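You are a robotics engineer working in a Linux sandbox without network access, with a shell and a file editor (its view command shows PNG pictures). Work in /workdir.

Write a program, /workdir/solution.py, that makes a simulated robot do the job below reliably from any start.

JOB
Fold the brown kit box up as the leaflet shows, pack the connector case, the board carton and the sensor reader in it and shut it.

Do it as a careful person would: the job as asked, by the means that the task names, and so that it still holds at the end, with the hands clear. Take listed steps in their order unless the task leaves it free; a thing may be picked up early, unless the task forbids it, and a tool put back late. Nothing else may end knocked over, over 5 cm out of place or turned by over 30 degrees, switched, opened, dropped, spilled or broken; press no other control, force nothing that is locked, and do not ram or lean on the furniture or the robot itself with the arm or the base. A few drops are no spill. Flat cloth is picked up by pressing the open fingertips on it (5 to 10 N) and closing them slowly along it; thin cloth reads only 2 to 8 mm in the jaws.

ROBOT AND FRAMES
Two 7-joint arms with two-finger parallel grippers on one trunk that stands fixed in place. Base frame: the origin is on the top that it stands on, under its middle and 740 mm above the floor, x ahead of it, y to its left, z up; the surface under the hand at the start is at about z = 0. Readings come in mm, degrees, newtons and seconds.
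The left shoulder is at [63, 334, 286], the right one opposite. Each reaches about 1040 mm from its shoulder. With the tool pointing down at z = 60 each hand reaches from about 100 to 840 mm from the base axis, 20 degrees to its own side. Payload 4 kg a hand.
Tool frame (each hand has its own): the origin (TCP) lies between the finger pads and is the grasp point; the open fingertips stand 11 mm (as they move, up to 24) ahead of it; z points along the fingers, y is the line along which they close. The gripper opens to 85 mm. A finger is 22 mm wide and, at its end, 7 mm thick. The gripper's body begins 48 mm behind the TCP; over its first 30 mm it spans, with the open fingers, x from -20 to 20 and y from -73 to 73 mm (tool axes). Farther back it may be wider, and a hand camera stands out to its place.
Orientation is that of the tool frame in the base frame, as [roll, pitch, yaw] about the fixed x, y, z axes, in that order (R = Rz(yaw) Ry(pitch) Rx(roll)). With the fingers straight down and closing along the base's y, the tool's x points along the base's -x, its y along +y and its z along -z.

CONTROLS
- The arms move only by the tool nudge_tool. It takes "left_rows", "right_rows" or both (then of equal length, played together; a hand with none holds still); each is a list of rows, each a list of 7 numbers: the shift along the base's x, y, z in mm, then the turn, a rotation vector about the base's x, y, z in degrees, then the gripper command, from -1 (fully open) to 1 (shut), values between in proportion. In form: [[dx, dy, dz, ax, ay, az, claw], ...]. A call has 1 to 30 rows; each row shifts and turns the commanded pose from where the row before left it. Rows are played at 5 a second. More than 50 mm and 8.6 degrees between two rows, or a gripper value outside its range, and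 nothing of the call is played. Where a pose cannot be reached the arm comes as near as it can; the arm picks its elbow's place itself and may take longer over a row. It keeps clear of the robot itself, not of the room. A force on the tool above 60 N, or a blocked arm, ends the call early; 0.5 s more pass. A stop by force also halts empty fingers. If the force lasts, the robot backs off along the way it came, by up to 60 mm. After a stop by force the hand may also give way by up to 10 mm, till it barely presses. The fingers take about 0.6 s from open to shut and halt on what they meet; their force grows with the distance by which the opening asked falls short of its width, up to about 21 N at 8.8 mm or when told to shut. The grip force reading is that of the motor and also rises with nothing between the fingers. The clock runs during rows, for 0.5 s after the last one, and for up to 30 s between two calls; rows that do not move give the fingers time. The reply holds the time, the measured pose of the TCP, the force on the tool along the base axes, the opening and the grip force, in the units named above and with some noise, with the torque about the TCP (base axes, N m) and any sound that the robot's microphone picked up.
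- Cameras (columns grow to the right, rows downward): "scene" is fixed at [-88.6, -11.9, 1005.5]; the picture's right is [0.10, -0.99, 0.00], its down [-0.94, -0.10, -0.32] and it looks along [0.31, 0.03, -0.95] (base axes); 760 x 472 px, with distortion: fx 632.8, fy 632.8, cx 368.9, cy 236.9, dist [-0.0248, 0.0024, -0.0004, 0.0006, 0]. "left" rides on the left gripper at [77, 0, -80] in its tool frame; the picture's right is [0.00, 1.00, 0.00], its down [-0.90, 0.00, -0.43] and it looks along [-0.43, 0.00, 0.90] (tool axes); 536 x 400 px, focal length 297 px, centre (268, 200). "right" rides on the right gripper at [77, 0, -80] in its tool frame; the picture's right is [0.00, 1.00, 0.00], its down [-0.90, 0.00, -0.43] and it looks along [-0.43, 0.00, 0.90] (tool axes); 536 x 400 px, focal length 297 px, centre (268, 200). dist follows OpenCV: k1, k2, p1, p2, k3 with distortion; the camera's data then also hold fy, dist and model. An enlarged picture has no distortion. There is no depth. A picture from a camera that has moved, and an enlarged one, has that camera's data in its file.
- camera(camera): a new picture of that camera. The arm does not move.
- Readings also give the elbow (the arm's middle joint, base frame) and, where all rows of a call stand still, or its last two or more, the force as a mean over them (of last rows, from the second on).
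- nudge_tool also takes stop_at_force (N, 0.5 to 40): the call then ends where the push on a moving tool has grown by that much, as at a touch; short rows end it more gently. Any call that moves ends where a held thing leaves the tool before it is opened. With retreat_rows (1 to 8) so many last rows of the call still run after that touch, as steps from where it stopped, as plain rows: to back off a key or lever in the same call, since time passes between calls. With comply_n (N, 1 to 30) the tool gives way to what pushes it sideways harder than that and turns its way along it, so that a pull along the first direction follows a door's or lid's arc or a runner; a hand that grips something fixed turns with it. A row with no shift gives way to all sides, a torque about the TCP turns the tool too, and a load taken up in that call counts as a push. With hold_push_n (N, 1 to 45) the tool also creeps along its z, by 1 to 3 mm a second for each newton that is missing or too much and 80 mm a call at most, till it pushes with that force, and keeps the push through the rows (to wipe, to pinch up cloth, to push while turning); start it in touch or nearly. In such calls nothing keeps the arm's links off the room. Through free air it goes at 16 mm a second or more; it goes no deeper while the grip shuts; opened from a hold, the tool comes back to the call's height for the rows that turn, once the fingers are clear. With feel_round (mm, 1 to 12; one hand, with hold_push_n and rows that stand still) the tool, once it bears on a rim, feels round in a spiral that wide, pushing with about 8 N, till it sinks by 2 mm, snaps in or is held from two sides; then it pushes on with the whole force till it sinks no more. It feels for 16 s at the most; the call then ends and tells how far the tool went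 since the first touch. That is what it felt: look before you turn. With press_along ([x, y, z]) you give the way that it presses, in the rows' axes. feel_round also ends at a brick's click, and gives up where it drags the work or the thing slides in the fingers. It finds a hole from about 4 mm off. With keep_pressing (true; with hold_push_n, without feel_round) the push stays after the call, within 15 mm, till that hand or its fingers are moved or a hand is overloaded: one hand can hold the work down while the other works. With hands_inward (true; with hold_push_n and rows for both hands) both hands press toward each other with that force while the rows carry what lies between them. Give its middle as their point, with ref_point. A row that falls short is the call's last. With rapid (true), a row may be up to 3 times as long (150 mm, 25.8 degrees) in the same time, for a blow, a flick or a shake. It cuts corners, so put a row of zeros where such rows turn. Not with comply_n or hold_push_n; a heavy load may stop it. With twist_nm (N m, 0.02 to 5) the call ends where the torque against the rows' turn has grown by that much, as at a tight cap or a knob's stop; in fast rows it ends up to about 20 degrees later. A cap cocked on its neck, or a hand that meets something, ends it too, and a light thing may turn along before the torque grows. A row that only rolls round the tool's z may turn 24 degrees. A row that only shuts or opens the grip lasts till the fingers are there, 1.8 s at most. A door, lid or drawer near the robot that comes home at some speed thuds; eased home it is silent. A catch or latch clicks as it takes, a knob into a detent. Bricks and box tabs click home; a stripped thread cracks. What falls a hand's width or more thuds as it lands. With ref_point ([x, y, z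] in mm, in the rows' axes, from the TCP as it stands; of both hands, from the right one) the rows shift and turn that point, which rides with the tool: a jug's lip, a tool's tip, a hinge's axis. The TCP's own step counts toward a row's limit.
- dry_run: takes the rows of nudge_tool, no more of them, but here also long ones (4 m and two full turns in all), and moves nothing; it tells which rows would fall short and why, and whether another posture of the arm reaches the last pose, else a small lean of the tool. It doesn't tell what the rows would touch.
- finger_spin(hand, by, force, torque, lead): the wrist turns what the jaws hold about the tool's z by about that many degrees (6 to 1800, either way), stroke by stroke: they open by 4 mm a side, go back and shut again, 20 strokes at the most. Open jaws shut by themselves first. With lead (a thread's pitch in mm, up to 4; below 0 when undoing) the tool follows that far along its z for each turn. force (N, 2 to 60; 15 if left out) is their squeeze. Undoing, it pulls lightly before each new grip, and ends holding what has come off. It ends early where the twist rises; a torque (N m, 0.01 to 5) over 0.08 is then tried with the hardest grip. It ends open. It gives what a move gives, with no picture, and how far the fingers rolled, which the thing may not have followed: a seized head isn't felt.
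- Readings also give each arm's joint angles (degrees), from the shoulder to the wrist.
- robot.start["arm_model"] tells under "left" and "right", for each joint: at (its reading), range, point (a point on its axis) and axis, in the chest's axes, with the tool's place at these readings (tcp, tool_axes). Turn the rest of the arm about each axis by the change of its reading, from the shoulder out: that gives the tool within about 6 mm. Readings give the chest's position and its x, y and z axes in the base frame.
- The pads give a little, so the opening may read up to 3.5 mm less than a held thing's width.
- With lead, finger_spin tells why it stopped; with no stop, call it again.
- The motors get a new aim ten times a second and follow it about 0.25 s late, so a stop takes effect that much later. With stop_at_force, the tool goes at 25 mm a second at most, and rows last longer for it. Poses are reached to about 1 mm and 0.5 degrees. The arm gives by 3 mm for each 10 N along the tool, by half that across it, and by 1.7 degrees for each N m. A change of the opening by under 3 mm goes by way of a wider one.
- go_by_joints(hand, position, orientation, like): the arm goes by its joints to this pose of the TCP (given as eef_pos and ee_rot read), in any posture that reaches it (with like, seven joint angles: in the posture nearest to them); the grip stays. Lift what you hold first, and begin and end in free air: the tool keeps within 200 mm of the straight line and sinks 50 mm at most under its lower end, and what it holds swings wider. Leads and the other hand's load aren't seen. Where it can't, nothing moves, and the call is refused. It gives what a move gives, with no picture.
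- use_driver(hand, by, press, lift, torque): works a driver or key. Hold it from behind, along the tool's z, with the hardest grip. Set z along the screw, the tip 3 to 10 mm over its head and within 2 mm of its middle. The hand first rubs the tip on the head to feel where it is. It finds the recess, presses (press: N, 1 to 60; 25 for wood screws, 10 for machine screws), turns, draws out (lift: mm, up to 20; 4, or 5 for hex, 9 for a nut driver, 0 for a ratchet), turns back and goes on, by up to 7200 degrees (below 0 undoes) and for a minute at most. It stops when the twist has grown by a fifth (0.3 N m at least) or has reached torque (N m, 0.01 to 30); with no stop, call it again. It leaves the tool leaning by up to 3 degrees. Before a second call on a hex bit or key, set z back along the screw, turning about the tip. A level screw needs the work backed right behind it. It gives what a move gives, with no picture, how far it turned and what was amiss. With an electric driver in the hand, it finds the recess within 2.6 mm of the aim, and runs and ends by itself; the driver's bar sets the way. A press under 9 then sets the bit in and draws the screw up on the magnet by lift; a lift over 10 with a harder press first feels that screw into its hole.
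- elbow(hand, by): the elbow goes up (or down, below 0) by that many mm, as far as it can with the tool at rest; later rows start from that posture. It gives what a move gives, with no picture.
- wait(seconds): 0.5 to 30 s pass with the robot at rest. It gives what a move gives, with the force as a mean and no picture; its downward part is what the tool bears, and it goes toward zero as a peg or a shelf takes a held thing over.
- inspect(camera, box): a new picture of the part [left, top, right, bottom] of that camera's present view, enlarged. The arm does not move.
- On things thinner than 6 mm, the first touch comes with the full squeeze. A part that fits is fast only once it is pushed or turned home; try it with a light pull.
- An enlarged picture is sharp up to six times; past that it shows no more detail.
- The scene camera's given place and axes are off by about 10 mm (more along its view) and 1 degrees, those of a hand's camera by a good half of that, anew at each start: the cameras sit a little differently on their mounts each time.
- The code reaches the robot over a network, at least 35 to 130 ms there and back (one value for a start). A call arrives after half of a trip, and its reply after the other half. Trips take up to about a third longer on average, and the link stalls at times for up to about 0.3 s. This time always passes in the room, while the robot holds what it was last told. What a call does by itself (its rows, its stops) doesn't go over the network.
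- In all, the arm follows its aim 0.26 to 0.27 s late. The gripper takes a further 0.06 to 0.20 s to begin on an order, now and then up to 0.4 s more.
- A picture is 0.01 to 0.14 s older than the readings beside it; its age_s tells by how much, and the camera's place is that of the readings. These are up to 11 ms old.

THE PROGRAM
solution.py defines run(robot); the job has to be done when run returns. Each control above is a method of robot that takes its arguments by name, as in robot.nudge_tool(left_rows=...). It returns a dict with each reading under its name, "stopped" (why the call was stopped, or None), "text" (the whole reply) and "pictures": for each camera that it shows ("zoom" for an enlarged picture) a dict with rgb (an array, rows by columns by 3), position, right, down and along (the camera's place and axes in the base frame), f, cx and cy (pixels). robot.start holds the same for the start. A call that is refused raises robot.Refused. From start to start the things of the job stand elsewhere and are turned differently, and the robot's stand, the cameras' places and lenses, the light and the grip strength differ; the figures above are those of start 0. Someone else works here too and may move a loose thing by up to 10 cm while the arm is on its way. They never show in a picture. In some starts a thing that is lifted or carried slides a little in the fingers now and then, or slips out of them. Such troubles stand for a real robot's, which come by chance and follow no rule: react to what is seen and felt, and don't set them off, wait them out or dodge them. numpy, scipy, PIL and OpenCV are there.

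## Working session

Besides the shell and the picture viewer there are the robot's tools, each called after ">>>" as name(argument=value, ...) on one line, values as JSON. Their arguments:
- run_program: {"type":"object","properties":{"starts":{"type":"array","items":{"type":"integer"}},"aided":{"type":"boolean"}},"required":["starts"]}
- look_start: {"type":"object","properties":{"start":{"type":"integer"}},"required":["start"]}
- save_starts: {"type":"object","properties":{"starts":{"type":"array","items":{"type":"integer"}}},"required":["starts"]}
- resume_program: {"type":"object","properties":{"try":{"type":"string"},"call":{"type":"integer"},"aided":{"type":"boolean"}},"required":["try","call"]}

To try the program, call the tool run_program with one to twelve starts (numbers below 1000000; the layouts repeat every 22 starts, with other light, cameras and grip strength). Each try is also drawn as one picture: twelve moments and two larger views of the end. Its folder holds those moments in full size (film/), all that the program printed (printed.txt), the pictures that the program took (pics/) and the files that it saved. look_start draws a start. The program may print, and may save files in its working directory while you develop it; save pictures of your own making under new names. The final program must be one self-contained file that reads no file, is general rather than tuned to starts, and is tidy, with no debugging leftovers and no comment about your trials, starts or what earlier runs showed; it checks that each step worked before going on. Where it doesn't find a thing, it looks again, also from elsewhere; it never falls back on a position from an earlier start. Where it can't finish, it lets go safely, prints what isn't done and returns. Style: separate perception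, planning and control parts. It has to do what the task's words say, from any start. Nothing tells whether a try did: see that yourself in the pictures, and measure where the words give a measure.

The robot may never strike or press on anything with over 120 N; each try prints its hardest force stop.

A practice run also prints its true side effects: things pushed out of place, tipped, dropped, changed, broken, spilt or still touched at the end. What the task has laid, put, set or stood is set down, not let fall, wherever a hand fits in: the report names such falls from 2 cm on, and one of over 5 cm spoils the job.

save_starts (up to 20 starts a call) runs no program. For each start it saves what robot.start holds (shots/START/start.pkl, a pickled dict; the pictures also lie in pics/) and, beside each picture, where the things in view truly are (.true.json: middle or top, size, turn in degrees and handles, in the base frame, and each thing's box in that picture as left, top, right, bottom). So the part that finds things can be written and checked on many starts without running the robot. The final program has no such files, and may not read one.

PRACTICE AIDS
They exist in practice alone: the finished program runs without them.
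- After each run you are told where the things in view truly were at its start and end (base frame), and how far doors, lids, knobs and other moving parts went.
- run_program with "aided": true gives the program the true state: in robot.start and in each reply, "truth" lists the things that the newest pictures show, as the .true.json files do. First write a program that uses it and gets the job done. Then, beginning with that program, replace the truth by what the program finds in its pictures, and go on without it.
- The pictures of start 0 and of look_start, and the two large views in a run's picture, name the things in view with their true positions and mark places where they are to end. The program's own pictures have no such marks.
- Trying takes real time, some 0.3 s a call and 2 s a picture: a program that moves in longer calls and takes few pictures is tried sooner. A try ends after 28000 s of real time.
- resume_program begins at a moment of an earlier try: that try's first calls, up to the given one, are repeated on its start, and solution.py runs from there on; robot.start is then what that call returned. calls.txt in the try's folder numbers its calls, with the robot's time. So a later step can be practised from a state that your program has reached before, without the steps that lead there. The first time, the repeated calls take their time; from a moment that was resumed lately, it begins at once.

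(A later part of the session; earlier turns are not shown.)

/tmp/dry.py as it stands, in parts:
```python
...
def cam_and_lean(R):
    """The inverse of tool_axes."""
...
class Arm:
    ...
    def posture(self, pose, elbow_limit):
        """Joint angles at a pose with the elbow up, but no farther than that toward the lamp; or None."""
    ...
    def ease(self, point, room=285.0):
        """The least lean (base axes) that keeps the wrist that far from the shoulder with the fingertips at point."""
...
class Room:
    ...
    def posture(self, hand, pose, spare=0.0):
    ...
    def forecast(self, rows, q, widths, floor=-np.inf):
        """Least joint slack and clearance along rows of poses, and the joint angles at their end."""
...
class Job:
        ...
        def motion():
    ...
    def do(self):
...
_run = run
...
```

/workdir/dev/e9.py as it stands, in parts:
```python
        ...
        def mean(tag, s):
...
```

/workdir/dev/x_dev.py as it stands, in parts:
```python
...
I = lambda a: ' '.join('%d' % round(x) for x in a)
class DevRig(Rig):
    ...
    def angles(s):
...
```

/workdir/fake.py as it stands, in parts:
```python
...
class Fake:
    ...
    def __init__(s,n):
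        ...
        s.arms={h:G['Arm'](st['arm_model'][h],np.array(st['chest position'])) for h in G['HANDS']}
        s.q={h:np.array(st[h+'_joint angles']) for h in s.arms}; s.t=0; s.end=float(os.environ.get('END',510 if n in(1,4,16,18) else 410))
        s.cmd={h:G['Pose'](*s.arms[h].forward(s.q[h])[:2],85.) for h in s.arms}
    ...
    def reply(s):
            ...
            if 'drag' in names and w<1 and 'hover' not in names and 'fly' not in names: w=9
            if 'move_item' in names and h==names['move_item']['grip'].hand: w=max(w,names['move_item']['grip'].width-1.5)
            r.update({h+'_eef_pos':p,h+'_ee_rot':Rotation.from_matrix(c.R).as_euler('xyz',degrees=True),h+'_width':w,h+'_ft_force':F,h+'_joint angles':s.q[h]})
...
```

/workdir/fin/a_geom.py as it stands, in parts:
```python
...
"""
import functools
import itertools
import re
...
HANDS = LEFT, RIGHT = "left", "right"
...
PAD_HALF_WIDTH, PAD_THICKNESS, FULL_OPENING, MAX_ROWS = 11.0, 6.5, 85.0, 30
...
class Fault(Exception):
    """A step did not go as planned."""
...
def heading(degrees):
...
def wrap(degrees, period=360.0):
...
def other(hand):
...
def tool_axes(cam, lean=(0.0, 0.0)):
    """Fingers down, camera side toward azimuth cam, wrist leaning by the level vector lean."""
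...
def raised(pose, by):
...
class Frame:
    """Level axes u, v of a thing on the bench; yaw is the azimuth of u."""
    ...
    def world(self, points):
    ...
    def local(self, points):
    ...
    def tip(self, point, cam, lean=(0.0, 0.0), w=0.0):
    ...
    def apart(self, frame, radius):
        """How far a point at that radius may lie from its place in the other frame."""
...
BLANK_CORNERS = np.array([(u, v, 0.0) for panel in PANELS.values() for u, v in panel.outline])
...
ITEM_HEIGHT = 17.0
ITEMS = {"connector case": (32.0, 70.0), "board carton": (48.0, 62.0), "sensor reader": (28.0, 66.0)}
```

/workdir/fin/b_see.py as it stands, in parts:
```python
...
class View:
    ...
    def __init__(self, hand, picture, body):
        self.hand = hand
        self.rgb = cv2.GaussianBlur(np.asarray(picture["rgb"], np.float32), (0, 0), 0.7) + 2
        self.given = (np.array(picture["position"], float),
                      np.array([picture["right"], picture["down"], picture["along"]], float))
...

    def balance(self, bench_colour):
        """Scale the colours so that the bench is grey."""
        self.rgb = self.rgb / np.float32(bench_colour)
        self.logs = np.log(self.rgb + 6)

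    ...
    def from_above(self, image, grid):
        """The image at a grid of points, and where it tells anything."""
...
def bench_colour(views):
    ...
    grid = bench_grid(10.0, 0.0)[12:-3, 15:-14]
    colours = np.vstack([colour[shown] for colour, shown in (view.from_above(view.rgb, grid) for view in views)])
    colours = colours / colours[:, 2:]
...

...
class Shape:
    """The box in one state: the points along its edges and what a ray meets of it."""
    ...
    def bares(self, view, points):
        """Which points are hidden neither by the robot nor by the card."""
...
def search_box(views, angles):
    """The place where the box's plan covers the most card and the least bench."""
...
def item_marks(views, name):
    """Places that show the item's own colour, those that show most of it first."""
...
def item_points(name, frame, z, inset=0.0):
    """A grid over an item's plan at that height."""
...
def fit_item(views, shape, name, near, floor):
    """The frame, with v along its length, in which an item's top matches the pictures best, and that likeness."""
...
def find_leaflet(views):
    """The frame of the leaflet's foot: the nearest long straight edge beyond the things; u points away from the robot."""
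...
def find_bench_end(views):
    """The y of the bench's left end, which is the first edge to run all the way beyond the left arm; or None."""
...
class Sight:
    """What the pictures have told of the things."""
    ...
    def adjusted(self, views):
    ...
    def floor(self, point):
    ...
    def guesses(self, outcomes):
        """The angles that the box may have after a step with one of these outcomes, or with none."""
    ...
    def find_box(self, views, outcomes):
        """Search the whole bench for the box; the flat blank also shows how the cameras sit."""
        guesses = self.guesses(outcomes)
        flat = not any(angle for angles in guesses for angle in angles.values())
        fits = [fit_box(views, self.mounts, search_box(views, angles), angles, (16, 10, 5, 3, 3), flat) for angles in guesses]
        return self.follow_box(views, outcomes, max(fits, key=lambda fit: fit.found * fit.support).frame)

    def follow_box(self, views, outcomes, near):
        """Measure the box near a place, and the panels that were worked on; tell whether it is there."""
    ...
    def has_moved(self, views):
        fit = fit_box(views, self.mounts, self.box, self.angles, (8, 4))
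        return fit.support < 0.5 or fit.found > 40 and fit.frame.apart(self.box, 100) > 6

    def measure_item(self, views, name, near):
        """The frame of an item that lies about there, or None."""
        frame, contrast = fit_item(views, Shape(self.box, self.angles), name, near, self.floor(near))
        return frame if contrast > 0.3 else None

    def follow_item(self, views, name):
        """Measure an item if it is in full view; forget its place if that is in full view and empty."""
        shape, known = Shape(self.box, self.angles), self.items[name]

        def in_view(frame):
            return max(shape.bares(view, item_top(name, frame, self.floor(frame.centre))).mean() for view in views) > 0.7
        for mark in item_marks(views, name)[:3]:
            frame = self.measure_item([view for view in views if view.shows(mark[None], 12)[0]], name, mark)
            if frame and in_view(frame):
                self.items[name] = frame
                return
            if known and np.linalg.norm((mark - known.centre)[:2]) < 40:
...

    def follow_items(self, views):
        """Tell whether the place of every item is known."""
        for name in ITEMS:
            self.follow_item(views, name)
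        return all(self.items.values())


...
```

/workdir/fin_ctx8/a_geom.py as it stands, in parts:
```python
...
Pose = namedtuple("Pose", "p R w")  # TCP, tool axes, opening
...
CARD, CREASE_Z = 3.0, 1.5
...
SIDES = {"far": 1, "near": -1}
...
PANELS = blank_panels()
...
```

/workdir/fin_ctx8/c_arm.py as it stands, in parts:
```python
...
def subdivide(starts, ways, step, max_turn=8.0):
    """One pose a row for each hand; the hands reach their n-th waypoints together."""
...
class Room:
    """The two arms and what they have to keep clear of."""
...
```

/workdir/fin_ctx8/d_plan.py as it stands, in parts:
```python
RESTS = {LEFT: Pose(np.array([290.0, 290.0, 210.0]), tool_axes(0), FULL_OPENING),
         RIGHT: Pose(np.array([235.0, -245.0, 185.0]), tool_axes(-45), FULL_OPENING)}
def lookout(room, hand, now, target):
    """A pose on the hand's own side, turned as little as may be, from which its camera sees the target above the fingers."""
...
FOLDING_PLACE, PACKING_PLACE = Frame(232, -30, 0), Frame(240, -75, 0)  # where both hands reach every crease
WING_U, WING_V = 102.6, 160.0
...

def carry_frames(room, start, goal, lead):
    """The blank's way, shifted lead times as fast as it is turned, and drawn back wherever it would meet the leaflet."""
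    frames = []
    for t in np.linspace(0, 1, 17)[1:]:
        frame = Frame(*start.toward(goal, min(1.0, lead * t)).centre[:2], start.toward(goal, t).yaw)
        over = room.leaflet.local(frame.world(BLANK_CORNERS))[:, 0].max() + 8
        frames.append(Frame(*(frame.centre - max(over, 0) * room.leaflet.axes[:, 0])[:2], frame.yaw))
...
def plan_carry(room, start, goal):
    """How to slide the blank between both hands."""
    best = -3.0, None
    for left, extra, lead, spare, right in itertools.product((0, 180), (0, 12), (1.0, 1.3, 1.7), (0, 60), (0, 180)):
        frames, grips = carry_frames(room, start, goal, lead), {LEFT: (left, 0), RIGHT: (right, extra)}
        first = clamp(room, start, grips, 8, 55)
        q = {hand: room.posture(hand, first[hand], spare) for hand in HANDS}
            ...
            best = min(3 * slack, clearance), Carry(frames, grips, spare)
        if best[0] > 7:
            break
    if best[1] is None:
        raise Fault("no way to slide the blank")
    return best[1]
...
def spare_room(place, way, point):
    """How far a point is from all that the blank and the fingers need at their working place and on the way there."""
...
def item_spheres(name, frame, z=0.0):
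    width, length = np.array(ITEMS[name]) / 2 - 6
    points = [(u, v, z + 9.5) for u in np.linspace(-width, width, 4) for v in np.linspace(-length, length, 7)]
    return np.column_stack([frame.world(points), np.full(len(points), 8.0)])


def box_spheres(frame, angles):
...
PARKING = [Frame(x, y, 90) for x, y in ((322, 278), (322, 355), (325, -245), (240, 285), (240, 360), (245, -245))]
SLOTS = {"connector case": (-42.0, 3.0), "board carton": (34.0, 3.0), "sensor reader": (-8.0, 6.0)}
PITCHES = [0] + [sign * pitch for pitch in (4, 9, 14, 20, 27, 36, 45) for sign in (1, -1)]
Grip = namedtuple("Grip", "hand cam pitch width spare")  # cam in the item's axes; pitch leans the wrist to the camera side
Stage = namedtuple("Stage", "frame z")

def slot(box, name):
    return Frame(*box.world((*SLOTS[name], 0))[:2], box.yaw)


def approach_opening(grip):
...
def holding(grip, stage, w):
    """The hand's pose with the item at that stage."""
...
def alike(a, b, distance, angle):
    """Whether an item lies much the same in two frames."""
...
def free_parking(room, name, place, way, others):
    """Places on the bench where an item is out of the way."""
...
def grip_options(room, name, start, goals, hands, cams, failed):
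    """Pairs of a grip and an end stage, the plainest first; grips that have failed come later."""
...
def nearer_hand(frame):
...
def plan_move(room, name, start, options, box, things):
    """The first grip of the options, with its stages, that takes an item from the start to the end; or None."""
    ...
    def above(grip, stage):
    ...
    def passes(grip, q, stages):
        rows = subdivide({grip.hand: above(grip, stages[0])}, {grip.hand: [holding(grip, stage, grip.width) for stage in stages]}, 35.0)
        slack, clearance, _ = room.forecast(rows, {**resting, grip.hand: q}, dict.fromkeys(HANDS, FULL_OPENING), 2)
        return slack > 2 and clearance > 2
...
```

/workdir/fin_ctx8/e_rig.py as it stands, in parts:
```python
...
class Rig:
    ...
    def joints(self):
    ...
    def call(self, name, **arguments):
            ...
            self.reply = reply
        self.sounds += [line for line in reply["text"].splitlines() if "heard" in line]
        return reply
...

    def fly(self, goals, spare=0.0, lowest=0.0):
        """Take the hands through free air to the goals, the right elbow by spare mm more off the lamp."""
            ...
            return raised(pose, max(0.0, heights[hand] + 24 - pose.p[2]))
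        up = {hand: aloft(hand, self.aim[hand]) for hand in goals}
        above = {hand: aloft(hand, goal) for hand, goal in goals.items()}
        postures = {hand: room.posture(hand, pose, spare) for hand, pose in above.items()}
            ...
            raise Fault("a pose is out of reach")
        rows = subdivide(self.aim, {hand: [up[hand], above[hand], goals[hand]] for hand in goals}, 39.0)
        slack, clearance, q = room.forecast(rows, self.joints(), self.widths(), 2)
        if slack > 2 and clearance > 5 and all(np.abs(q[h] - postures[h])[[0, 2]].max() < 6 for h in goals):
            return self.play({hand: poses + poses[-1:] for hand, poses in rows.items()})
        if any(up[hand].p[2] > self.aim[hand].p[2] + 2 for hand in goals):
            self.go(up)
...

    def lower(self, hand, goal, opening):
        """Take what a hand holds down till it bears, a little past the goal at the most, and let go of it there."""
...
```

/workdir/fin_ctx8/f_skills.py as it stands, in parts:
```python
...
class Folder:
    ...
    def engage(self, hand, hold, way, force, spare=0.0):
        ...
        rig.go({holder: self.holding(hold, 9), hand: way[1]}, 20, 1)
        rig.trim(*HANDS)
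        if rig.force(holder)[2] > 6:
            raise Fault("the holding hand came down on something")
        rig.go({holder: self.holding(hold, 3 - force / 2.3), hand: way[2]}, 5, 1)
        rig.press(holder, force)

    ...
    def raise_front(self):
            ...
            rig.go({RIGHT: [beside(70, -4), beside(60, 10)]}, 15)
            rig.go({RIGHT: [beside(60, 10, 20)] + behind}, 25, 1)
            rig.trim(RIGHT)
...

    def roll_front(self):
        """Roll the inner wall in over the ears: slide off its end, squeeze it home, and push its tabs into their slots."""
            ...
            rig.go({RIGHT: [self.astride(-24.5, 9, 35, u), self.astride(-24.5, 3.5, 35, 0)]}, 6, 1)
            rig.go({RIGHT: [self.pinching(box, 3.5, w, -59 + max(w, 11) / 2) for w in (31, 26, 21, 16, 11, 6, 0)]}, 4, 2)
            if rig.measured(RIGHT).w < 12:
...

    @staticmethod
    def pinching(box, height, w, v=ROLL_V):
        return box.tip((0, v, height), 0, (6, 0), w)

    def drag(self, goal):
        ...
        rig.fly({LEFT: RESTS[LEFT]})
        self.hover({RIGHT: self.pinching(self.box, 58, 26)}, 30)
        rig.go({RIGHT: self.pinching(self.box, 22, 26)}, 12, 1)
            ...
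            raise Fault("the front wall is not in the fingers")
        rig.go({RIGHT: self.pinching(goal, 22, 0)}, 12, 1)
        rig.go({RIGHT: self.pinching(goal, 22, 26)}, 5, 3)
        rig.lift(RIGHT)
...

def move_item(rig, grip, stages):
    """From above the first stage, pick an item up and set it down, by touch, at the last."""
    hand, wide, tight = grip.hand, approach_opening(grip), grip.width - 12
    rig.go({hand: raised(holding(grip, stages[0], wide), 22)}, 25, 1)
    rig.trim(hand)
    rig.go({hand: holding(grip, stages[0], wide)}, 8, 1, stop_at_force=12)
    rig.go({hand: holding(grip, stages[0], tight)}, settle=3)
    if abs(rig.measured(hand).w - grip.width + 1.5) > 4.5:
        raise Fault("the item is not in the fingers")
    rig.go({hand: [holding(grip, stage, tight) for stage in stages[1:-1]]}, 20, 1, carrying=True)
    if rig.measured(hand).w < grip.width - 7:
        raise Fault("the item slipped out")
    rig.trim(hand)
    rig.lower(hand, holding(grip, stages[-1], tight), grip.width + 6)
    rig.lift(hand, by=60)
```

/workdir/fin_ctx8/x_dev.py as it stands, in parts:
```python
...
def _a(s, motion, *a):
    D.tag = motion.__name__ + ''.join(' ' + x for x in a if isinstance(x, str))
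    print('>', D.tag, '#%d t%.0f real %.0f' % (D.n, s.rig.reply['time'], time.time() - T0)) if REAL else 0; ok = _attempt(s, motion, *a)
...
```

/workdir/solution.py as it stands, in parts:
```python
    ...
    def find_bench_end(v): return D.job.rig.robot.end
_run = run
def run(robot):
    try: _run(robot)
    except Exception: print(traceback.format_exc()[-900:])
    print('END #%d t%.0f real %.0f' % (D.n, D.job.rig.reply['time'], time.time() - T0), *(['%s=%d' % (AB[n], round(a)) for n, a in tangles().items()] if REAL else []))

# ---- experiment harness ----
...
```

```bash
cd /workdir && python3 - <<'EOF'
p='fin/b_see.py'; s=open(p).read()
a=s.index('    def measure_item('); b=s.index('    def follow_items(')
s=s[:a]+'''    def measure_item(self, views, name, near):
        return fit_item(views, Shape(self.box, self.angles), name, near, self.floor(near))

    def follow_item(self, views, name):
        """Measure an item where it was or where its colour shows; forget its place if that is in full view and empty."""
        known = self.items[name]
        fits = [self.measure_item(views, name, near) for near in ([known.centre] if known else []) + item_marks(views, name)[:3]]
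        frame, likeness = max(fits, key=lambda fit: fit[1], default=(None, 0))
        if likeness > 0.52:
            self.items[name] = frame
        elif known and likeness < 0.4:
            top = item_points(name, known, self.floor(known.centre) + ITEM_HEIGHT)
            if any(Shape(self.box, self.angles).bares(view, top).all() for view in views):
                self.items[name] = None

'''+s[b:]
open(p,'w').write(s)

p='fin/d_plan.py'; s=open(p).read()
s=s.replace('''    frames = []
    for t in np.linspace(0, 1, 17)[1:]:
''','''    frames, outline = [], np.vstack([BLANK_CORNERS, [(s * (WING_U + 26), WING_V + t * 8, 0) for s in (-1, 1) for t in (-1, 1)]])
    for t in np.linspace(0, 1, 17)[1:]:
''').replace("room.leaflet.local(frame.world(BLANK_CORNERS))[:, 0].max() + 8","room.leaflet.local(frame.world(outline))[:, 0].max() + 6")
s=s.replace('''    width, length = np.array(ITEMS[name]) / 2 - 6
    points = [(u, v, z + 9.5) for u in np.linspace(-width, width, 4) for v in np.linspace(-length, length, 7)]
    return np.column_stack([frame.world(points), np.full(len(points), 8.0)])
''','''    points = item_points(name, frame, z + 9.5, 6)
    return np.column_stack([points, np.full(len(points), 8.0)])
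''')
s=s.replace('''def slot(box, name):
    return Frame(*box.world((*SLOTS[name], 0))[:2], box.yaw)
''','''def slot(box, name, items):
    """Where an item goes in the box; the last one goes midway between the others."""
    u, v = SLOTS[name]
    if name == LAST_ITEM:
        u += np.mean([box.local(frame.centre)[0] - SLOTS[each][0] for each, frame in items.items() if each != name])
    return Frame(*box.world((u, v, 0))[:2], box.yaw)


def is_inside(box, name, frame):
    """Whether an item lies in the box, clear of where the wings and the flap have to go."""
    points = box.local(item_points(name, frame, 0))
    return bool((np.abs(points[:, 0]) < 70).all() and (np.abs(points[:, 1] - 3) < 50).all())
''')
s=s.replace('''PITCHES = [0]''','''LAST_ITEM = "sensor reader"
PITCHES = [0]''')
s=s.replace('''        rows = subdivide({grip.hand: above(grip, stages[0])}, {grip.hand: [holding(grip, stage, grip.width) for stage in stages]}, 35.0)
''','''        way = [holding(grip, stage, grip.width) for stage in stages] + [above(grip, stages[-1])]
        rows = subdivide({grip.hand: above(grip, stages[0])}, {grip.hand: way}, 35.0)
''')
open(p,'w').write(s)

p='fin/f_skills.py'; s=open(p).read()
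a=s.index('    def roll_front(self):'); b=s.index('    @staticmethod\n    def pinching')
s=s[:a]+'''    def squeeze_front(self):
        """Slide the inner finger off the end of the inner wall, and squeeze that against the front wall."""
        rig = self.rig
        rig.go({RIGHT: [self.astride(-24.5, 35), self.astride(-24.5, 30, 35)]}, 8, 2)
        for u in (-5, 10, -10):  # the pad would stick to the card and curl up, did it not slide along the wall
            rig.go({RIGHT: [self.astride(-24.5, 9, 35, u), self.astride(-24.5, 3.5, 35, 0)]}, 6, 1)
            rig.go({RIGHT: [self.pinching(3.5, w, -59 + max(w, 11) / 2) for w in (31, 26, 21, 16, 11, 6, 0)]}, 4, 2)
            if rig.measured(RIGHT).w < 12:
                break

    def roll_front(self):
        """Roll the inner wall in over the ears, and push its tabs into their slots."""
        rig = self.rig
        rig.sounds.clear()
        if self.angles["front wall"] > 82:
            self.engage(RIGHT, ON_BASE, [self.pinching(z, 35) for z in (60, 46, 30)], 40, 50)
            rig.go({RIGHT: [self.pinching(4, 35), self.pinching(4, 0)]}, 6, 3)
        else:
            self.raise_front() if self.angles["wall top"] < 25 else self.regain_front()
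            self.squeeze_front()
        for _ in range(3 if 6 < rig.measured(RIGHT).w < 12 else 0):
            rig.go({RIGHT: [self.pinching(z, w) for z, w in ((4, 14), (4, 14), (4, 14), (12, 14), (12, 0))]}, 4, 3)
            rig.go({RIGHT: self.pinching(-2, 0)}, 3, 1)
            if "click" in rig.sounds:
                break
        rig.go({RIGHT: [self.pinching(8, 0), self.astride(-19, 8, 50, 0)]}, 3, 3)
        rig.lift(RIGHT, by=70)
        rig.lift(LEFT)
        if "click" not in rig.sounds:
            raise Fault("the tabs did not click home")

'''+s[b:]
s=s.replace('''    @staticmethod
    def pinching(box, height, w, v=ROLL_V):
        return box.tip((0, v, height), 0, (6, 0), w)
''','''    def pinching(self, height, w, v=ROLL_V, box=None):
        return (box or self.box).tip((0, v, height), 0, (6, 0), w)
''')
s=s.replace("self.pinching(self.box, ","self.pinching(").replace("self.pinching(goal, 22, 0)","self.pinching(22, 0, box=goal)").replace("self.pinching(goal, 22, 26)","self.pinching(22, 26, box=goal)")
s=s.replace('''            self.raise_front() if self.angles["wall top"] < 25 else self.regain_front()
''','''            (self.raise_front if self.angles["wall top"] < 25 else self.regain_front)()
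''')
a=s.index('def move_item(')
s=s[:a]+'''def move_item(rig, grip, stages):
    """From just above the first stage, pick an item up and set it down, by touch, at the last."""
    hand, wide, tight = grip.hand, approach_opening(grip), grip.width - 12

    def carry(way):
        rig.go({hand: [holding(grip, stage, tight) for stage in way]}, 20, 1, carrying=True)
        if rig.measured(hand).w < grip.width - 7:
            raise Fault("the item slipped out")
        rig.trim(hand)
    rig.trim(hand)
    rig.go({hand: holding(grip, stages[0], wide)}, 8, 1, stop_at_force=12)
    rig.go({hand: holding(grip, stages[0], tight)}, settle=3)
    if abs(rig.measured(hand).w - grip.width + 1.5) > 4.5:
        raise Fault("the item is not in the fingers")
    try:
        carry(stages[1:-1])
        if rig.lower(hand, holding(grip, stages[-1], tight)) > ITEM_HEIGHT + 6:
            carry(stages[-2:0:-1])
            raise Fault("the item came down on a wall")
    except Fault:
        if rig.measured(hand).w > grip.width - 7:
            rig.lower(hand, raised(rig.aim[hand], holding(grip, Stage(stages[0].frame, 0), tight).p[2] - rig.aim[hand].p[2]))
        raise
    rig.go({hand: rig.aim[hand]._replace(w=grip.width + 5)}, settle=3)
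    rig.lift(hand, by=60)
'''
open(p,'w').write(s)

p='fin/e_rig.py'; s=open(p).read()
a=s.index('    def lower(')
s=s[:a]+'''    def lower(self, hand, goal):
        """Take what a hand holds down till it bears, a little past the goal at the most; tell how far above that it is."""
        with contextlib.suppress(Fault):
            self.go({hand: raised(goal, -4)}, 5, carrying=True, stop_at_force=4)
        return self.aim[hand].p[2] - goal.p[2]

    def withdraw(self):
        """Let go of whatever is in the fingers, and lift the hands that are low as far as they go freely."""
        for hand in HANDS:
            width = self.measured(hand).w
            if width > self.aim[hand].w + 3:
                with contextlib.suppress(Fault):
                    self.go({hand: self.aim[hand]._replace(w=min(width + 8, FULL_OPENING))}, settle=3)
        for hand in sorted(HANDS, key=lambda hand: self.force(hand)[2]):
            if self.aim[hand].p[2] < 150:
                with contextlib.suppress(Fault):
                    self.go({hand: raised(self.aim[hand], 60)}, 5, stop_at_force=25)
'''
s=s.replace('''self.sounds += [line for line in reply["text"].splitlines() if "heard" in line]''','''self.sounds += [word for line in reply["text"].splitlines() if "heard" in line for word in re.findall(r"\\w+", line)]''')
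open(p,'w').write(s)
p='fin/a_geom.py'; s=open(p).read(); s=s.replace('import functools\n','import contextlib\nimport functools\n'); open(p,'w').write(s)
EOF
grep -h heard runs/05*/log.txt | sed 's/.*heard/heard/' | sort | uniq -c | sort -rn | head; grep -h "heard" runs/053*/log.txt | cut -c1-150 | head -20
```

```text
      3 heard: click, click
  #464 t914 shut:1383 l F0 1 3 w63 z19.8 r F-1 -1 24 w0 z39.5 FW=90 WT=80 IW=98 heard: click, click
  #230 t495 roll_front:1293 l F-1 2 29 w0 z4.0 r F0 -6 37 w9 z6.5 WT=80 IW=100 heard: click, click
```

```bash
cd /workdir && cat > fin/g_job.py <<'EOF'


# --------------------------------------------------------------------------
# The job
# --------------------------------------------------------------------------

SURVEY_PLACES = [((250, 170), (250, -110)), ((260, 300), (260, -10)), ((220, 90), (220, -200))]  # of the two hands
SURVEY_TURNS = [((180, 180), 8), ((-90, 90), 0), ((0, 0), 0)]  # the camera side of each hand, and their lean
BASE_MIDDLE, LID_MIDDLE = (0, 0, 0), (0, 120, 0)

# least: the angles that show it done; outcomes: how the card may stand after it, the wanted way first
Fold = namedtuple("Fold", "what skill arguments place target least outcomes")


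def wall_folds():
    for side in SIDES:
        name = f"{side} side"
        yield Fold(f"fold up the {name}", Folder.crease, [name], FOLDING_PLACE, BASE_MIDDLE, {name: 82},
                   [{name: 87, f"{side} front ear": -39, f"{side} back ear": -39}])
    for name in EARS:
        yield Fold(f"fold in the {name}", Folder.ear, [name], FOLDING_PLACE, BASE_MIDDLE, {name: 73},
                   [{name: 82, PANELS[name].parent: 80}])
    for side in SIDES:
        name = f"{side} side"
        yield Fold(f"stand the {name} upright", Folder.stand, [name], FOLDING_PLACE, BASE_MIDDLE, {name: 83}, [{name: 87}])
    rolled, *sprung = (dict(zip(ROOF, angles)) for angles in ((89, 80, 99), (51, 57, 33), (36, 1, 1), (60, 27, 16)))
    held = {f"{side} {part}": 89 for side in SIDES for part in ("side", "front ear")}
    yield Fold("roll the front wall over the ears", Folder.roll_front, [], FOLDING_PLACE, BASE_MIDDLE, {"front wall": 83},
               [{**rolled, **held}] + sprung)


def lid_folds():
    for name, least, rest in (("far wing", 84, 88), ("flap", 38, 55), ("near wing", 84, 88)):
        yield Fold(f"fold the lid's {name}", Folder.crease, [name], PACKING_PLACE, LID_MIDDLE, {name: least}, [{name: rest}])
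    yield Fold("raise the back wall", Folder.back_wall, [], PACKING_PLACE, BASE_MIDDLE, {"back wall": 28},
               [{"back wall": 41, "lid": 0}])


SHUT = Fold("shut the lid and tuck its flap in", Folder.shut, [], PACKING_PLACE, BASE_MIDDLE, {"back wall": 80, "lid": 85},
            [{"back wall": 87, "lid": 91, "flap": 88}, {"back wall": 45, "lid": 35, "flap": 55}])


class Job:
    def __init__(self, robot):
        self.room, self.sight = Room(robot.start), Sight()
        self.rig = Rig(robot, self.room)
        self.failed_grips = []

    def stages(self):
        """What there is to do, in its order."""
        def folding(folds):
            return [(fold.what, functools.partial(self.fold, fold)) for fold in folds]
        return ([("find the things", self.begin), ("make room for the folding", self.line_up)]
                + folding(wall_folds()) + folding(lid_folds())
                + [(f"pack the {name}", functools.partial(self.pack, name)) for name in ITEMS] + folding([SHUT]))

    def attempt(self, motion, *arguments):
        """Tell whether a motion went as planned; if not, the hands are let free."""
        try:
            motion(*arguments)
        except Fault as fault:
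            print("A motion failed:", fault)
            self.rig.withdraw()
            return False
        return True

    # Looking

    def views(self, hands):
        return self.sight.adjusted([self.rig.view(hand) for hand in hands])

    def begin(self):
        self.rig.go({hand: pose._replace(p=np.array([min(pose.p[0], x), pose.p[1], max(pose.p[2], 290)]))
                     for (hand, pose), x in zip(self.rig.aim.items(), (400, 290))})
        views = self.survey()
        leaflet, _ = find_leaflet(views)
        self.room.leaflet = Frame(*leaflet.world((-3, 0, 0))[:2], leaflet.yaw)
        self.room.bench_end = find_bench_end(views) or self.room.bench_end

    def survey(self, outcomes=()):
        """Look over the bench from above, and from other places too till everything is found."""
        rig, sight, views = self.rig, self.sight, []
        missing = ["box"]
        for places in SURVEY_PLACES:
            for cams, lean in SURVEY_TURNS:
                poses = {hand: Pose(np.array([*place, 290.0]), tool_axes(cam, (lean, 0)), FULL_OPENING)
                         for hand, place, cam in zip(HANDS, places, cams)}
                self.attempt(rig.fly, poses, 0, 260)
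                views += sight.adjusted([rig.view(hand) for hand in HANDS]) if sight.colours else [rig.view(hand) for hand in HANDS]
            if sight.find_box(sight.adjusted(views), outcomes):
                self.room.box = Shape(sight.box, sight.angles).points
                missing = sight.follow_items(views)
                if not missing:
                    return views
        raise Fault(f"not found: {', '.join(missing)}")

    def look(self, box, target, outcomes=()):
        """Look with both hands at a point of the box, which should be in that frame; search for what is not seen."""
        rig, sight = self.rig, self.sight
        self.room.box = np.vstack([Shape(box, angles).points for angles in sight.guesses(outcomes)])
        self.attempt(rig.fly, {hand: lookout(self.room, hand, rig.aim[hand], box.world(target)) for hand in HANDS})
        views = self.views(HANDS)
        if not sight.follow_box(views, outcomes, box) or sight.follow_items(views):
            self.survey(outcomes)
        self.room.box = Shape(sight.box, sight.angles).points

    def confirm(self, hands):
        if self.sight.has_moved(self.views(hands)):
            raise Fault("the box is not where it was")

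    def folder(self):
        return Folder(self.rig, self.sight.box, self.sight.angles, self.confirm)

    # The items

    def obstacles(self, name):
        sight = self.sight
        return np.vstack([box_spheres(sight.box, sight.angles)]
                         + [item_spheres(each, frame) for each, frame in sight.items.items() if each != name])

    def pick_and_place(self, name, grip, stages):
        """Take a last look at an item from just above it, move it, and see where it has come to lie."""
        rig, sight, start = self.rig, self.sight, stages[0].frame
        rig.go({grip.hand: raised(holding(grip, stages[0], approach_opening(grip)), 24)}, 25, 1, stop_at_force=None)
        seen, likeness = sight.measure_item(self.views([grip.hand]), name, start.centre)
        if likeness < 0.4 or not alike(seen, start, 10, 10):
            raise Fault(f"the {name} is not where it was")
        seen = Frame(*seen.centre[:2], start.yaw + wrap(seen.yaw - start.yaw, 180))
        move_item(rig, grip, [stage._replace(frame=seen) for stage in stages[:2]] + stages[2:])
        sight.items[name] = stages[-1].frame
        sight.follow_item(self.views([grip.hand]), name)
        if sight.items[name] is None:
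            raise Fault(f"the {name} is not where it was put")

    def carry(self, name, goals, hands, cams):
        """Try to move an item to one of the goals; tell whether there was a way."""
        sight = self.sight
        start = Stage(sight.items[name], sight.floor(sight.items[name].centre))
        for _ in range(8):
            options = grip_options(self.room, name, start, goals, hands, cams, self.failed_grips)
            plan = plan_move(self.room, name, start, options, sight.box, self.obstacles(name))
            if plan is None:
                break
            grip, stages = plan
            above = raised(holding(grip, start, approach_opening(grip)), 70)
            if not self.attempt(self.rig.fly, {grip.hand: above, other(grip.hand): RESTS[other(grip.hand)]}, grip.spare):
                self.failed_grips.append(grip)
                continue
            if not self.attempt(self.pick_and_place, name, grip, stages):
                self.failed_grips.append(grip)
                sight.items[name] = None
                self.survey()
            return True
        return False

    def park(self, name, way=(), own_side=False):
        frame = self.sight.items[name]
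        hands = [nearer_hand(frame)] if own_side else HANDS
        places = [Stage(place, 0.0) for place in free_parking(self.room, name, FOLDING_PLACE, way, self.obstacles(name))
                  if nearer_hand(place) in hands and not alike(place, frame, 15, 15)]
        return self.carry(name, places, hands, (90, -90, 0, 180))

    def line_up(self):
        """While the blank is flat, lay the items where they are easy to pack from, the farthest first."""
        sight = self.sight
        for name in 2 * sorted(ITEMS, key=lambda name: -np.linalg.norm(sight.items[name].centre)):
            if not any(alike(sight.items[name], place, 30, 90) for place in PARKING[:3]):
                self.park(name, [sight.box] + plan_carry(self.room, sight.box, FOLDING_PLACE).frames, own_side=True)

    def is_packed(self, name):
        return self.sight.angles["front wall"] > 60 and is_inside(self.sight.box, name, self.sight.items[name])

    def clear(self, way=()):
        """Move the items that lie where the blank or the fingers have to go."""
        for _ in range(8):
            hindering = [name for name, frame in self.sight.items.items() if not self.is_packed(name)
                         and min(spare_room(FOLDING_PLACE, way, point) for point in item_points(name, frame, 0, 6)[::3]) < 6]
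            if not hindering:
                return
            if not any(self.park(name, way) for name in hindering):
                break
        raise Fault("an item is in the way")

    def pack(self, name):
        sight = self.sight
        cams = (0, 180) if name == LAST_ITEM else (90, -90)  # it goes between the others, held by its ends
        for _ in range(6):
            if self.is_packed(name):
                return
            if not (self.carry(name, [Stage(slot(sight.box, name, sight.items), CARD)], HANDS, cams) or self.park(name)):
                raise Fault(f"the {name} is out of reach")
            self.look(sight.box, BASE_MIDDLE)
        if not self.is_packed(name):
            raise Fault(f"the {name} is not in the box")

    # The box

    def bring(self, place):
        """Slide the box to a working place: by its wings while they are flat, later by its front wall."""
        sight = self.sight
        for _ in range(5):
            if sight.box.apart(place, 100) < 14:
                return
            if sight.angles["front wall"] > 83:
                moved = self.attempt(self.folder().drag, place)
            else:
                self.clear([sight.box] + plan_carry(self.room, sight.box, place).frames)
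                moved = self.attempt(self.folder().slide, plan_carry(self.room, sight.box, place))
            self.look(place if moved else sight.box, (0, 45, 0))
        raise Fault("the box cannot be brought to where both hands reach it")

    def fold(self, fold):
        """Use a skill till both its feel and the pictures show it done; after a repeat a little less will do."""
        sight = self.sight
        for leeway in (0, 2, 4, 6, 8):
            self.bring(fold.place)
            self.clear()
            felt_right = self.attempt(fold.skill, self.folder(), *fold.arguments)
            self.look(sight.box, fold.target, fold.outcomes)
            if (felt_right or leeway > 2) and all(sight.angles[name] >= least - leeway for name, least in fold.least.items()):
                return
        raise Fault("the card does not stay where it should")


def run(robot):
    job = Job(robot)
    stages = job.stages()
    for k, (_, stage) in enumerate(stages):
        try:
            stage()
        except Fault as fault:
            job.rig.withdraw()
            print(f"Stopped: {fault}. Not done: {'; '.join(what for what, _ in stages[k:])}.")
            return
    print("The box is folded, packed and shut.")
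EOF
python3 - <<'EOF'
p='/workdir/fin/b_see.py'; s=open(p).read()
s=s.replace('''        """Tell whether the place of every item is known."""
        for name in ITEMS:
            self.follow_item(views, name)
        return all(self.items.values())
''','''        """Tell which items have no known place."""
        for name in ITEMS:
            self.follow_item(views, name)
        return [name for name, frame in self.items.items() if frame is None]
''')
s=s.replace('''        self.rgb = cv2.GaussianBlur(np.asarray(picture["rgb"], np.float32), (0, 0), 0.7) + 2
''','''        self.raw = self.rgb = cv2.GaussianBlur(np.asarray(picture["rgb"], np.float32), (0, 0), 0.7) + 2
''').replace("self.rgb = self.rgb / np.float32(bench_colour)","self.rgb = self.raw / np.float32(bench_colour)")
s=s.replace("(view.from_above(view.rgb, grid) for view in views)])","(view.from_above(view.raw, grid) for view in views)])")
open(p,'w').write(s)
p='/workdir/fin/g_job.py'; s=open(p).read()
s=s.replace("views += sight.adjusted([rig.view(hand) for hand in HANDS]) if sight.colours else [rig.view(hand) for hand in HANDS]","views += [rig.view(hand) for hand in HANDS]")
s=s.replace(", 25, 1, stop_at_force=None)",", 25, 1)")
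open(p,'w').write(s)
EOF
```

```text
(no output)
```

```bash
cd /workdir && python3 - <<'EOF'
p='/workdir/fin/g_job.py'; s=open(p).read()
s=s.replace('''# least: the angles that show it done; outcomes: how the card may stand after it, the wanted way first
Fold = namedtuple("Fold", "what skill arguments place target least outcomes")''','''# least: the angles that show it done; outcomes: how the card may stand after it; hidden: no picture can show all of it
Fold = namedtuple("Fold", "what skill arguments place target least outcomes hidden", defaults=[False])''')
s=s.replace("[{**rolled, **held}] + sprung)","[{**rolled, **held}] + sprung, hidden=True)")
s=s.replace('''        """Use a skill till both its feel and the pictures show it done; after a repeat a little less will do."""''','''        """Use a skill till the pictures show it done; each repeat makes a little less do."""''')
s=s.replace('''            if (felt_right or leeway > 2) and all(sight.angles[name] >= least - leeway for name, least in fold.least.items()):
''','''            looks_right = all(sight.angles[name] >= least - leeway for name, least in fold.least.items())
            if looks_right and (felt_right or not fold.hidden or leeway > 2):
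''')
open(p,'w').write(s)
p='/workdir/fin/b_see.py'; s=open(p).read()
s=s.replace('''        fits = [fit_box(views, self.mounts, search_box(views, angles), angles, (16, 10, 5, 3, 3), flat) for angles in guesses]
''','''        fits = [fit_box(views, self.mounts, near, angles, (16, 10, 5, 3, 3), flat and not self.box)
                for angles in guesses for near in (search_box(views, angles), self.box) if near]
''').replace('''        flat = not any(angle for angles in guesses for angle in angles.values())
''','').replace("flat and not self.box","calibrate=not self.box").replace('"""Search the whole bench for the box; the flat blank also shows how the cameras sit."""','"""Search the whole bench for the box; the first sight of it also shows how the cameras sit."""')
s=s.replace("return fit.support < 0.5 or","return fit.support < 0.45 or")
open(p,'w').write(s)
p='/workdir/fin/f_skills.py'; s=open(p).read()
s=s.replace('''            raise Fault("the holding hand came down on something")
''','''            raise Fault("the holding hand came down on something")
        self.confirm(HANDS)
''').replace('''        rig.trim(*HANDS)
        rig.go(poses(self.box, 8, 0), 3)
''','''        rig.trim(*HANDS)
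        self.confirm(HANDS)
        rig.go(poses(self.box, 8, 0), 3)
''')
open(p,'w').write(s)
p='/workdir/fake.py'; s=open(p).read()
s=s.replace("            if 'move_item' in names","            if 'roll_front' in names and w<1 and h=='right' and 'engage' not in names and 'raise_front' not in names: w=9; r['text']='heard: click'\n            if 'raise_front' in names and h=='right': F=names['raise_front']['self'].box.axes[:,0]*6\n            if 'move_item' in names")
s=s.replace("n in(1,4,16,18)","n in(1,4,7,16,18)")
open(p,'w').write(s)
p='/workdir/fin/x_dev.py'; s=open(p).read()
s=s.replace("    D.tag = motion.__name__ +","    if motion.__name__ == 'fly': return _attempt(s, motion, *a)\n    D.tag = motion.__name__ +")
s+='''_run = run
def run(robot):
    try: _run(robot)
    except Exception: print(traceback.format_exc()[-900:])
    print('END #%d t%.0f real %.0f' % (D.n, D.job.rig.reply['time'], time.time() - T0), *(['%s=%d' % (AB[n], round(a)) for n, a in tangles().items()] if REAL and D.truth else []))
'''
open(p,'w').write(s)
EOF
cat > fin/y_aided.py <<'EOF'
def use_truth(s, *a):
    s.box, s.angles = tframe('brown kit box'), tangles(); return True
Sight.follow_box = Sight.find_box = use_truth
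Sight.follow_item = lambda s, views, name: s.items.update({name: tframe(name)})
Sight.measure_item = lambda s, views, name, near: (tframe(name), 1)
Sight.has_moved = lambda s, views: s.box.apart(tframe('brown kit box'), 100) > 6
if not REAL:
    Sight.adjusted = lambda s, v: v
    def find_leaflet(v): t = D.truth['box leaflet']; return Frame(*(np.array(t['centre']) - 93.5 * heading(t['yaw'] + 90))[:2], t['yaw'] + 90), 1
    def find_bench_end(v): return D.job.rig.robot.end
EOF
cat > fin/y_log.py <<'EOF'
def ferr(f, n, per=360):
    if f is None: return 'None'
    if n not in D.truth: return '(%s y%d)' % (I(f.centre[:2]), f.yaw)
    t = tframe(n); return '%.1f/%.1f' % (np.linalg.norm((f.centre - t.centre)[:2]), wrap(f.yaw - t.yaw, per))
_fb, _fi, _mi, _fit, _fitem = Sight.follow_box, Sight.follow_item, Sight.measure_item, fit_box, fit_item
def fit_box(*a, **k): D.fit = _fit(*a, **k); return D.fit
def _1(s, views, outcomes, near):
    ok = _fb(s, views, outcomes, near); ta = tangles()
    print('  see', 'box' if ok else 'LOST', ferr(s.box, 'brown kit box'), 'n%d s%.2f' % D.fit[1:], *['%s %d/%d' % (AB[n], s.angles[n], ta[n]) for n in PANELS if any(n in x for x in outcomes)]); return ok
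def _2(s, views, name):
    old = s.items[name]; D.lk = []; _fi(s, views, name)
    if s.items[name] is not old or old is None: print('  see', name[:4], ferr(s.items[name], name, 180), *D.lk)
def _3(s, views, name, near):
    r = _mi(s, views, name, near)
    if sys._getframe(1).f_code.co_name == 'pick_and_place': print('  see low', name[:4], ferr(r[0], name, 180), '%.2f' % r[1])
    else: D.lk.append('%.2f' % r[1])
    return r
_hm = Sight.has_moved
def _4(s, views):
    r = _hm(s, views); print('  see moved' if r else '  see still', 'n%d s%.2f d%.1f' % (*D.fit[1:], D.fit.frame.apart(s.box, 100))); return r
Sight.follow_box, Sight.follow_item, Sight.measure_item, Sight.has_moved = _1, _2, _3, _4
EOF
time W=900 ./dry.sh 1 6 7 0
```

```text
===== 1;Stopped: no way to slide the blank. Not done: make room for the folding; fold up the far side; fold up the near side; fold in the far front ear; fold in the near front ear; fold in the near back ear; fold in the far back ear; stand the far side upright; stand the near side upright; roll the front wall over the ears; fold the lid's far wing; fold the lid's flap; fold the lid's near wing; raise the back wall; pack the connector case; pack the board carton; pack the sensor reader; shut the lid and tuck its flap in.;END #16 t44
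== 6;!  begin:1651 -10.5 r-lamp | 18 lj7;R 90 14 28 15 z10 n4 267 -304 > 245 -245;L -90 20 48 0 z10 n4 238 309 > 322 278;L 0 45 70 0 z10 n4 3 176 > 322 355;R 0 -20 66 15 z10 n4 245 -245 > 325 -245;! pick_and_place sensor reader move_item:1577 -2 r-leaf | 16 rj4;! slide slide:1297 3 r-leaf | 0 lj4;L 90 0 32 0 z49 n7 322 355 > 198 -72;L -90 0 48 0 z49 n7 322 278 > 274 -72;R 0 -20 66 15 z49 n4 325 -245 > 232 -69;! pick_and_place sensor reader move_item:1564 -4 r-leaf | 16 rj4;The box is folded, packed and shut.;END #461 t830
== 7;L -90 20 48 0 z10 n4 239 339 > 322 355;L 90 0 32 0 z10 n4 320 218 > 322 278;R -90 14 28 150 z10 n4 242 -243 > 245 -245;R 0 20 66 15 z10 n4 245 -245 > 325 -245;L 90 0 32 0 z49 n7 322 278 > 198 -72;L -90 0 48 0 z49 n7 322 355 > 274 -72;R 0 4 66 80 z49 n4 325 -245 > 232 -69;! shut shut:1541 -10.5 r-lamp | 5 rj4;! shut shut:1551 -4.5 r-lamp | 4 rj4;! shut attempt:1638 -38.5 r-lamp | 8 rj4;A motion failed: no free way for the hands;The box is folded, packed and shut.;END #461 t875
== 0;L 90 9 32 0 z10 n4 272 316 > 322 278;R 180 9 66 15 z10 n4 236 -201 > 325 -245;L -90 14 48 0 z26 n4 183 201 > 322 355;L 90 0 32 0 z49 n7 322 278 > 198 -72;L -90 0 48 0 z49 n7 322 355 > 274 -72;R 0 0 66 15 z49 n4 325 -245 > 232 -69;The box is folded, packed and shut.;END #448 t804
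real	1m25.865s
user	2m38.843s
sys	0m3.040s
```

```bash
cd /workdir && python3 - <<'EOF'
p='/workdir/fin/d_plan.py'; s=open(p).read()
s=s.replace('''def carry_frames(room, start, goal, lead):
    """The blank's way, shifted lead times as fast as it is turned, and drawn back wherever it would meet the leaflet."""
    frames, outline = [], np.vstack([BLANK_CORNERS, [(s * (WING_U + 26), WING_V + t * 8, 0) for s in (-1, 1) for t in (-1, 1)]])
''','''def carry_frames(room, start, goal, lead, fingers):
    """The blank's way, shifted lead times as fast as it is turned; it and that much beside its wings keep off the leaflet."""
    frames, outline = [], np.vstack([BLANK_CORNERS, [(s * (WING_U + fingers), WING_V, 0) for s in (-1, 1)]])
''')
s=s.replace('''    for left, extra, lead, spare, right in itertools.product((0, 180), (0, 12), (1.0, 1.3, 1.7), (0, 60), (0, 180)):
        frames, grips = carry_frames(room, start, goal, lead), {LEFT: (left, 0), RIGHT: (right, extra)}
''','''    choices = (24, 18, 10), (0, 180), (0, 12), (1.0, 1.3, 1.7), (0, 60), (0, 180)
    for fingers, left, extra, lead, spare, right in itertools.product(*choices):
        frames, grips = carry_frames(room, start, goal, lead, fingers), {LEFT: (left, 0), RIGHT: (right, extra)}
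''')
s=s.replace("        if best[0] > 7:\n            break\n    if best[1] is None:\n        raise Fault(\"no way to slide","        if best[0] > (7 if fingers > 20 else 0):\n            break\n    if best[1] is None:\n        raise Fault(\"no way to slide")
open(p,'w').write(s)
p='/workdir/fin/e_rig.py'; s=open(p).read()
s=s.replace('''        up = {hand: aloft(hand, self.aim[hand]) for hand in goals}
''','''
        def risen(hand):
            """Straight above where a hand is; stood upright if its wrist would meet something."""
            pose = aloft(hand, self.aim[hand])
            upright = pose._replace(R=tool_axes(cam_and_lean(pose.R)[0], room.arms[hand].ease(pose.p)))
            return max(pose, upright, key=lambda goal: min(0, *self.forecast({hand: [goal]})[:2]))
        up = {hand: risen(hand) for hand in goals}
''')
s=s.replace('''        rows = subdivide(self.aim, {hand: [up[hand], above[hand], goals[hand]] for hand in goals}, 39.0)
        slack, clearance, q = room.forecast(rows, self.joints(), self.widths(), 2)
        if slack > 2 and clearance > 5 and all(np.abs(q[h] - postures[h])[[0, 2]].max() < 6 for h in goals):
            return self.play({hand: poses + poses[-1:] for hand, poses in rows.items()})
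''','''        direct = {hand: [up[hand], above[hand], goals[hand]] for hand in goals}
        slack, clearance, q = self.forecast(direct)
        if slack > 2 and clearance > 5 and all(np.abs(q[h] - postures[h])[[0, 2]].max() < 6 for h in goals):
            return self.go(direct, settle=1)
''')
s=s.replace('''    def fly(self, goals''','''    def forecast(self, ways):
        return self.room.forecast(subdivide(self.aim, ways, 39.0), self.joints(), self.widths())

    def fly(self, goals''')
open(p,'w').write(s)
EOF
OUT=/tmp/dry.py ./mkfin.sh x_dev.py y_aided.py; cat > t_scan.py <<'EOF'
import sys; sys.argv=sys.argv[:1]+[]
exec(open('fake.py').read().split('for n in sys.argv')[0])
G={}; exec(compile(open('/tmp/dry.py').read(),'dry.py','exec'),G); globals().update({k:v for k,v in G.items() if k[0]!='_'}); G['print']=lambda *a,**k:0
import builtins
def scan(x,y,yaw,skill,args,ang):
    rb=Fake(7); job=Job(rb); job.room.bench_end=510; job.room.leaflet=Frame(385,0,0); rig=job.rig; box=Frame(x,y,yaw)
    A={**dict.fromkeys(PANELS,0.),**{k:88. for k in PANELS if 'side' in k or 'ear' in k},'front wall':89,'wall top':80,'inner wall':99,**ang}
    job.room.box=Shape(box,A).points
    for h in HANDS:
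        p=lookout(job.room,h,rig.aim[h],box.centre); q=job.room.posture(h,p); rig.swing(h,p,q)
    W=[]; play=G['_play']
    def p(s,rows,**o): W.append(why(s.room,rows,s.joints(),s.widths())); play(s,rows,**o)
    Rig.play=p
    try: skill(Folder(rig,box,A,lambda h:0),*args)
    except Fault as f: W.append(((-99,str(f)),(-99,)))
    return min(w[0] for w in W), min(w[1] for w in W)
for x,y,yaw in ((240,-75,0),(240,-60,0),(240,-45,0),(228,-60,0),(228,-45,0),(250,-45,0),(240,-60,8),(240,-60,-8),(240,-30,0)):
    builtins.print(x,y,yaw,scan(x,y,yaw,Folder.shut,[],{'back wall':41,'far wing':88,'near wing':88,'flap':55}))
EOF
python3 t_scan.py
```

```text
240 -75 0 ((-10.5, 'r-lamp'), (4, 'rj4'))
240 -60 0 ((-5.5, 'r-lamp'), (5, 'lj4'))
240 -45 0 ((0.5, 'r-lamp'), (4, 'lj4'))
228 -60 0 ((-0.5, 'r-lamp'), (3, 'lj4'))
228 -45 0 ((6.5, 'r-lamp'), (2, 'lj4'))
250 -45 0 ((-4.5, 'r-lamp'), (6, 'lj4'))
240 -60 8 ((-10.5, 'r-lamp'), (-5, 'lj4'))
240 -60 -8 ((2.5, 'r-lamp'), (0, 'rj4'))
240 -30 0 ((7.5, 'r-lamp'), (3, 'lj4'))
```

```bash
cd /workdir && python3 - <<'EOF'
s=open('t_scan.py').read(); s=s[:s.index('for x,y,yaw in')]
s+='''
for x,y,yaw in ((240,-75,0),(240,-60,0),(240,-50,0),(240,-40,0)):
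    builtins.print(x,y,yaw,*[scan(x,y,yaw,Folder.crease,[n],{}) for n in ('far wing','flap','near wing')],scan(x,y,yaw,Folder.back_wall,[],{'far wing':88,'near wing':88,'flap':55}))
'''
open('t_scan2.py','w').write(s)
EOF
python3 t_scan2.py | tr -d "'(),"
```

```text
240 -75 0 5 l-r 9 3 12 lj4 38 l-r 2 17 10 lj4 19 l-post 3 6 10 lj4 27.5 r-lamp 6 lj4
240 -60 0 5 l-r 9 3 10 lj4 38 l-r 2 17 8 lj4 20 l-r 2 2 8 lj4 23.5 r-lamp 5 lj4
240 -50 0 5 l-r 9 3 9 lj4 38 l-r 2 17 7 lj4 20 l-r 2 2 6 lj4 30.5 r-lamp 5 lj4
240 -40 0 5 l-r 9 3 8 lj4 38 l-r 2 17 7 lj4 20 l-r 2 2 4 lj4 36.5 r-lamp 4 lj4
```

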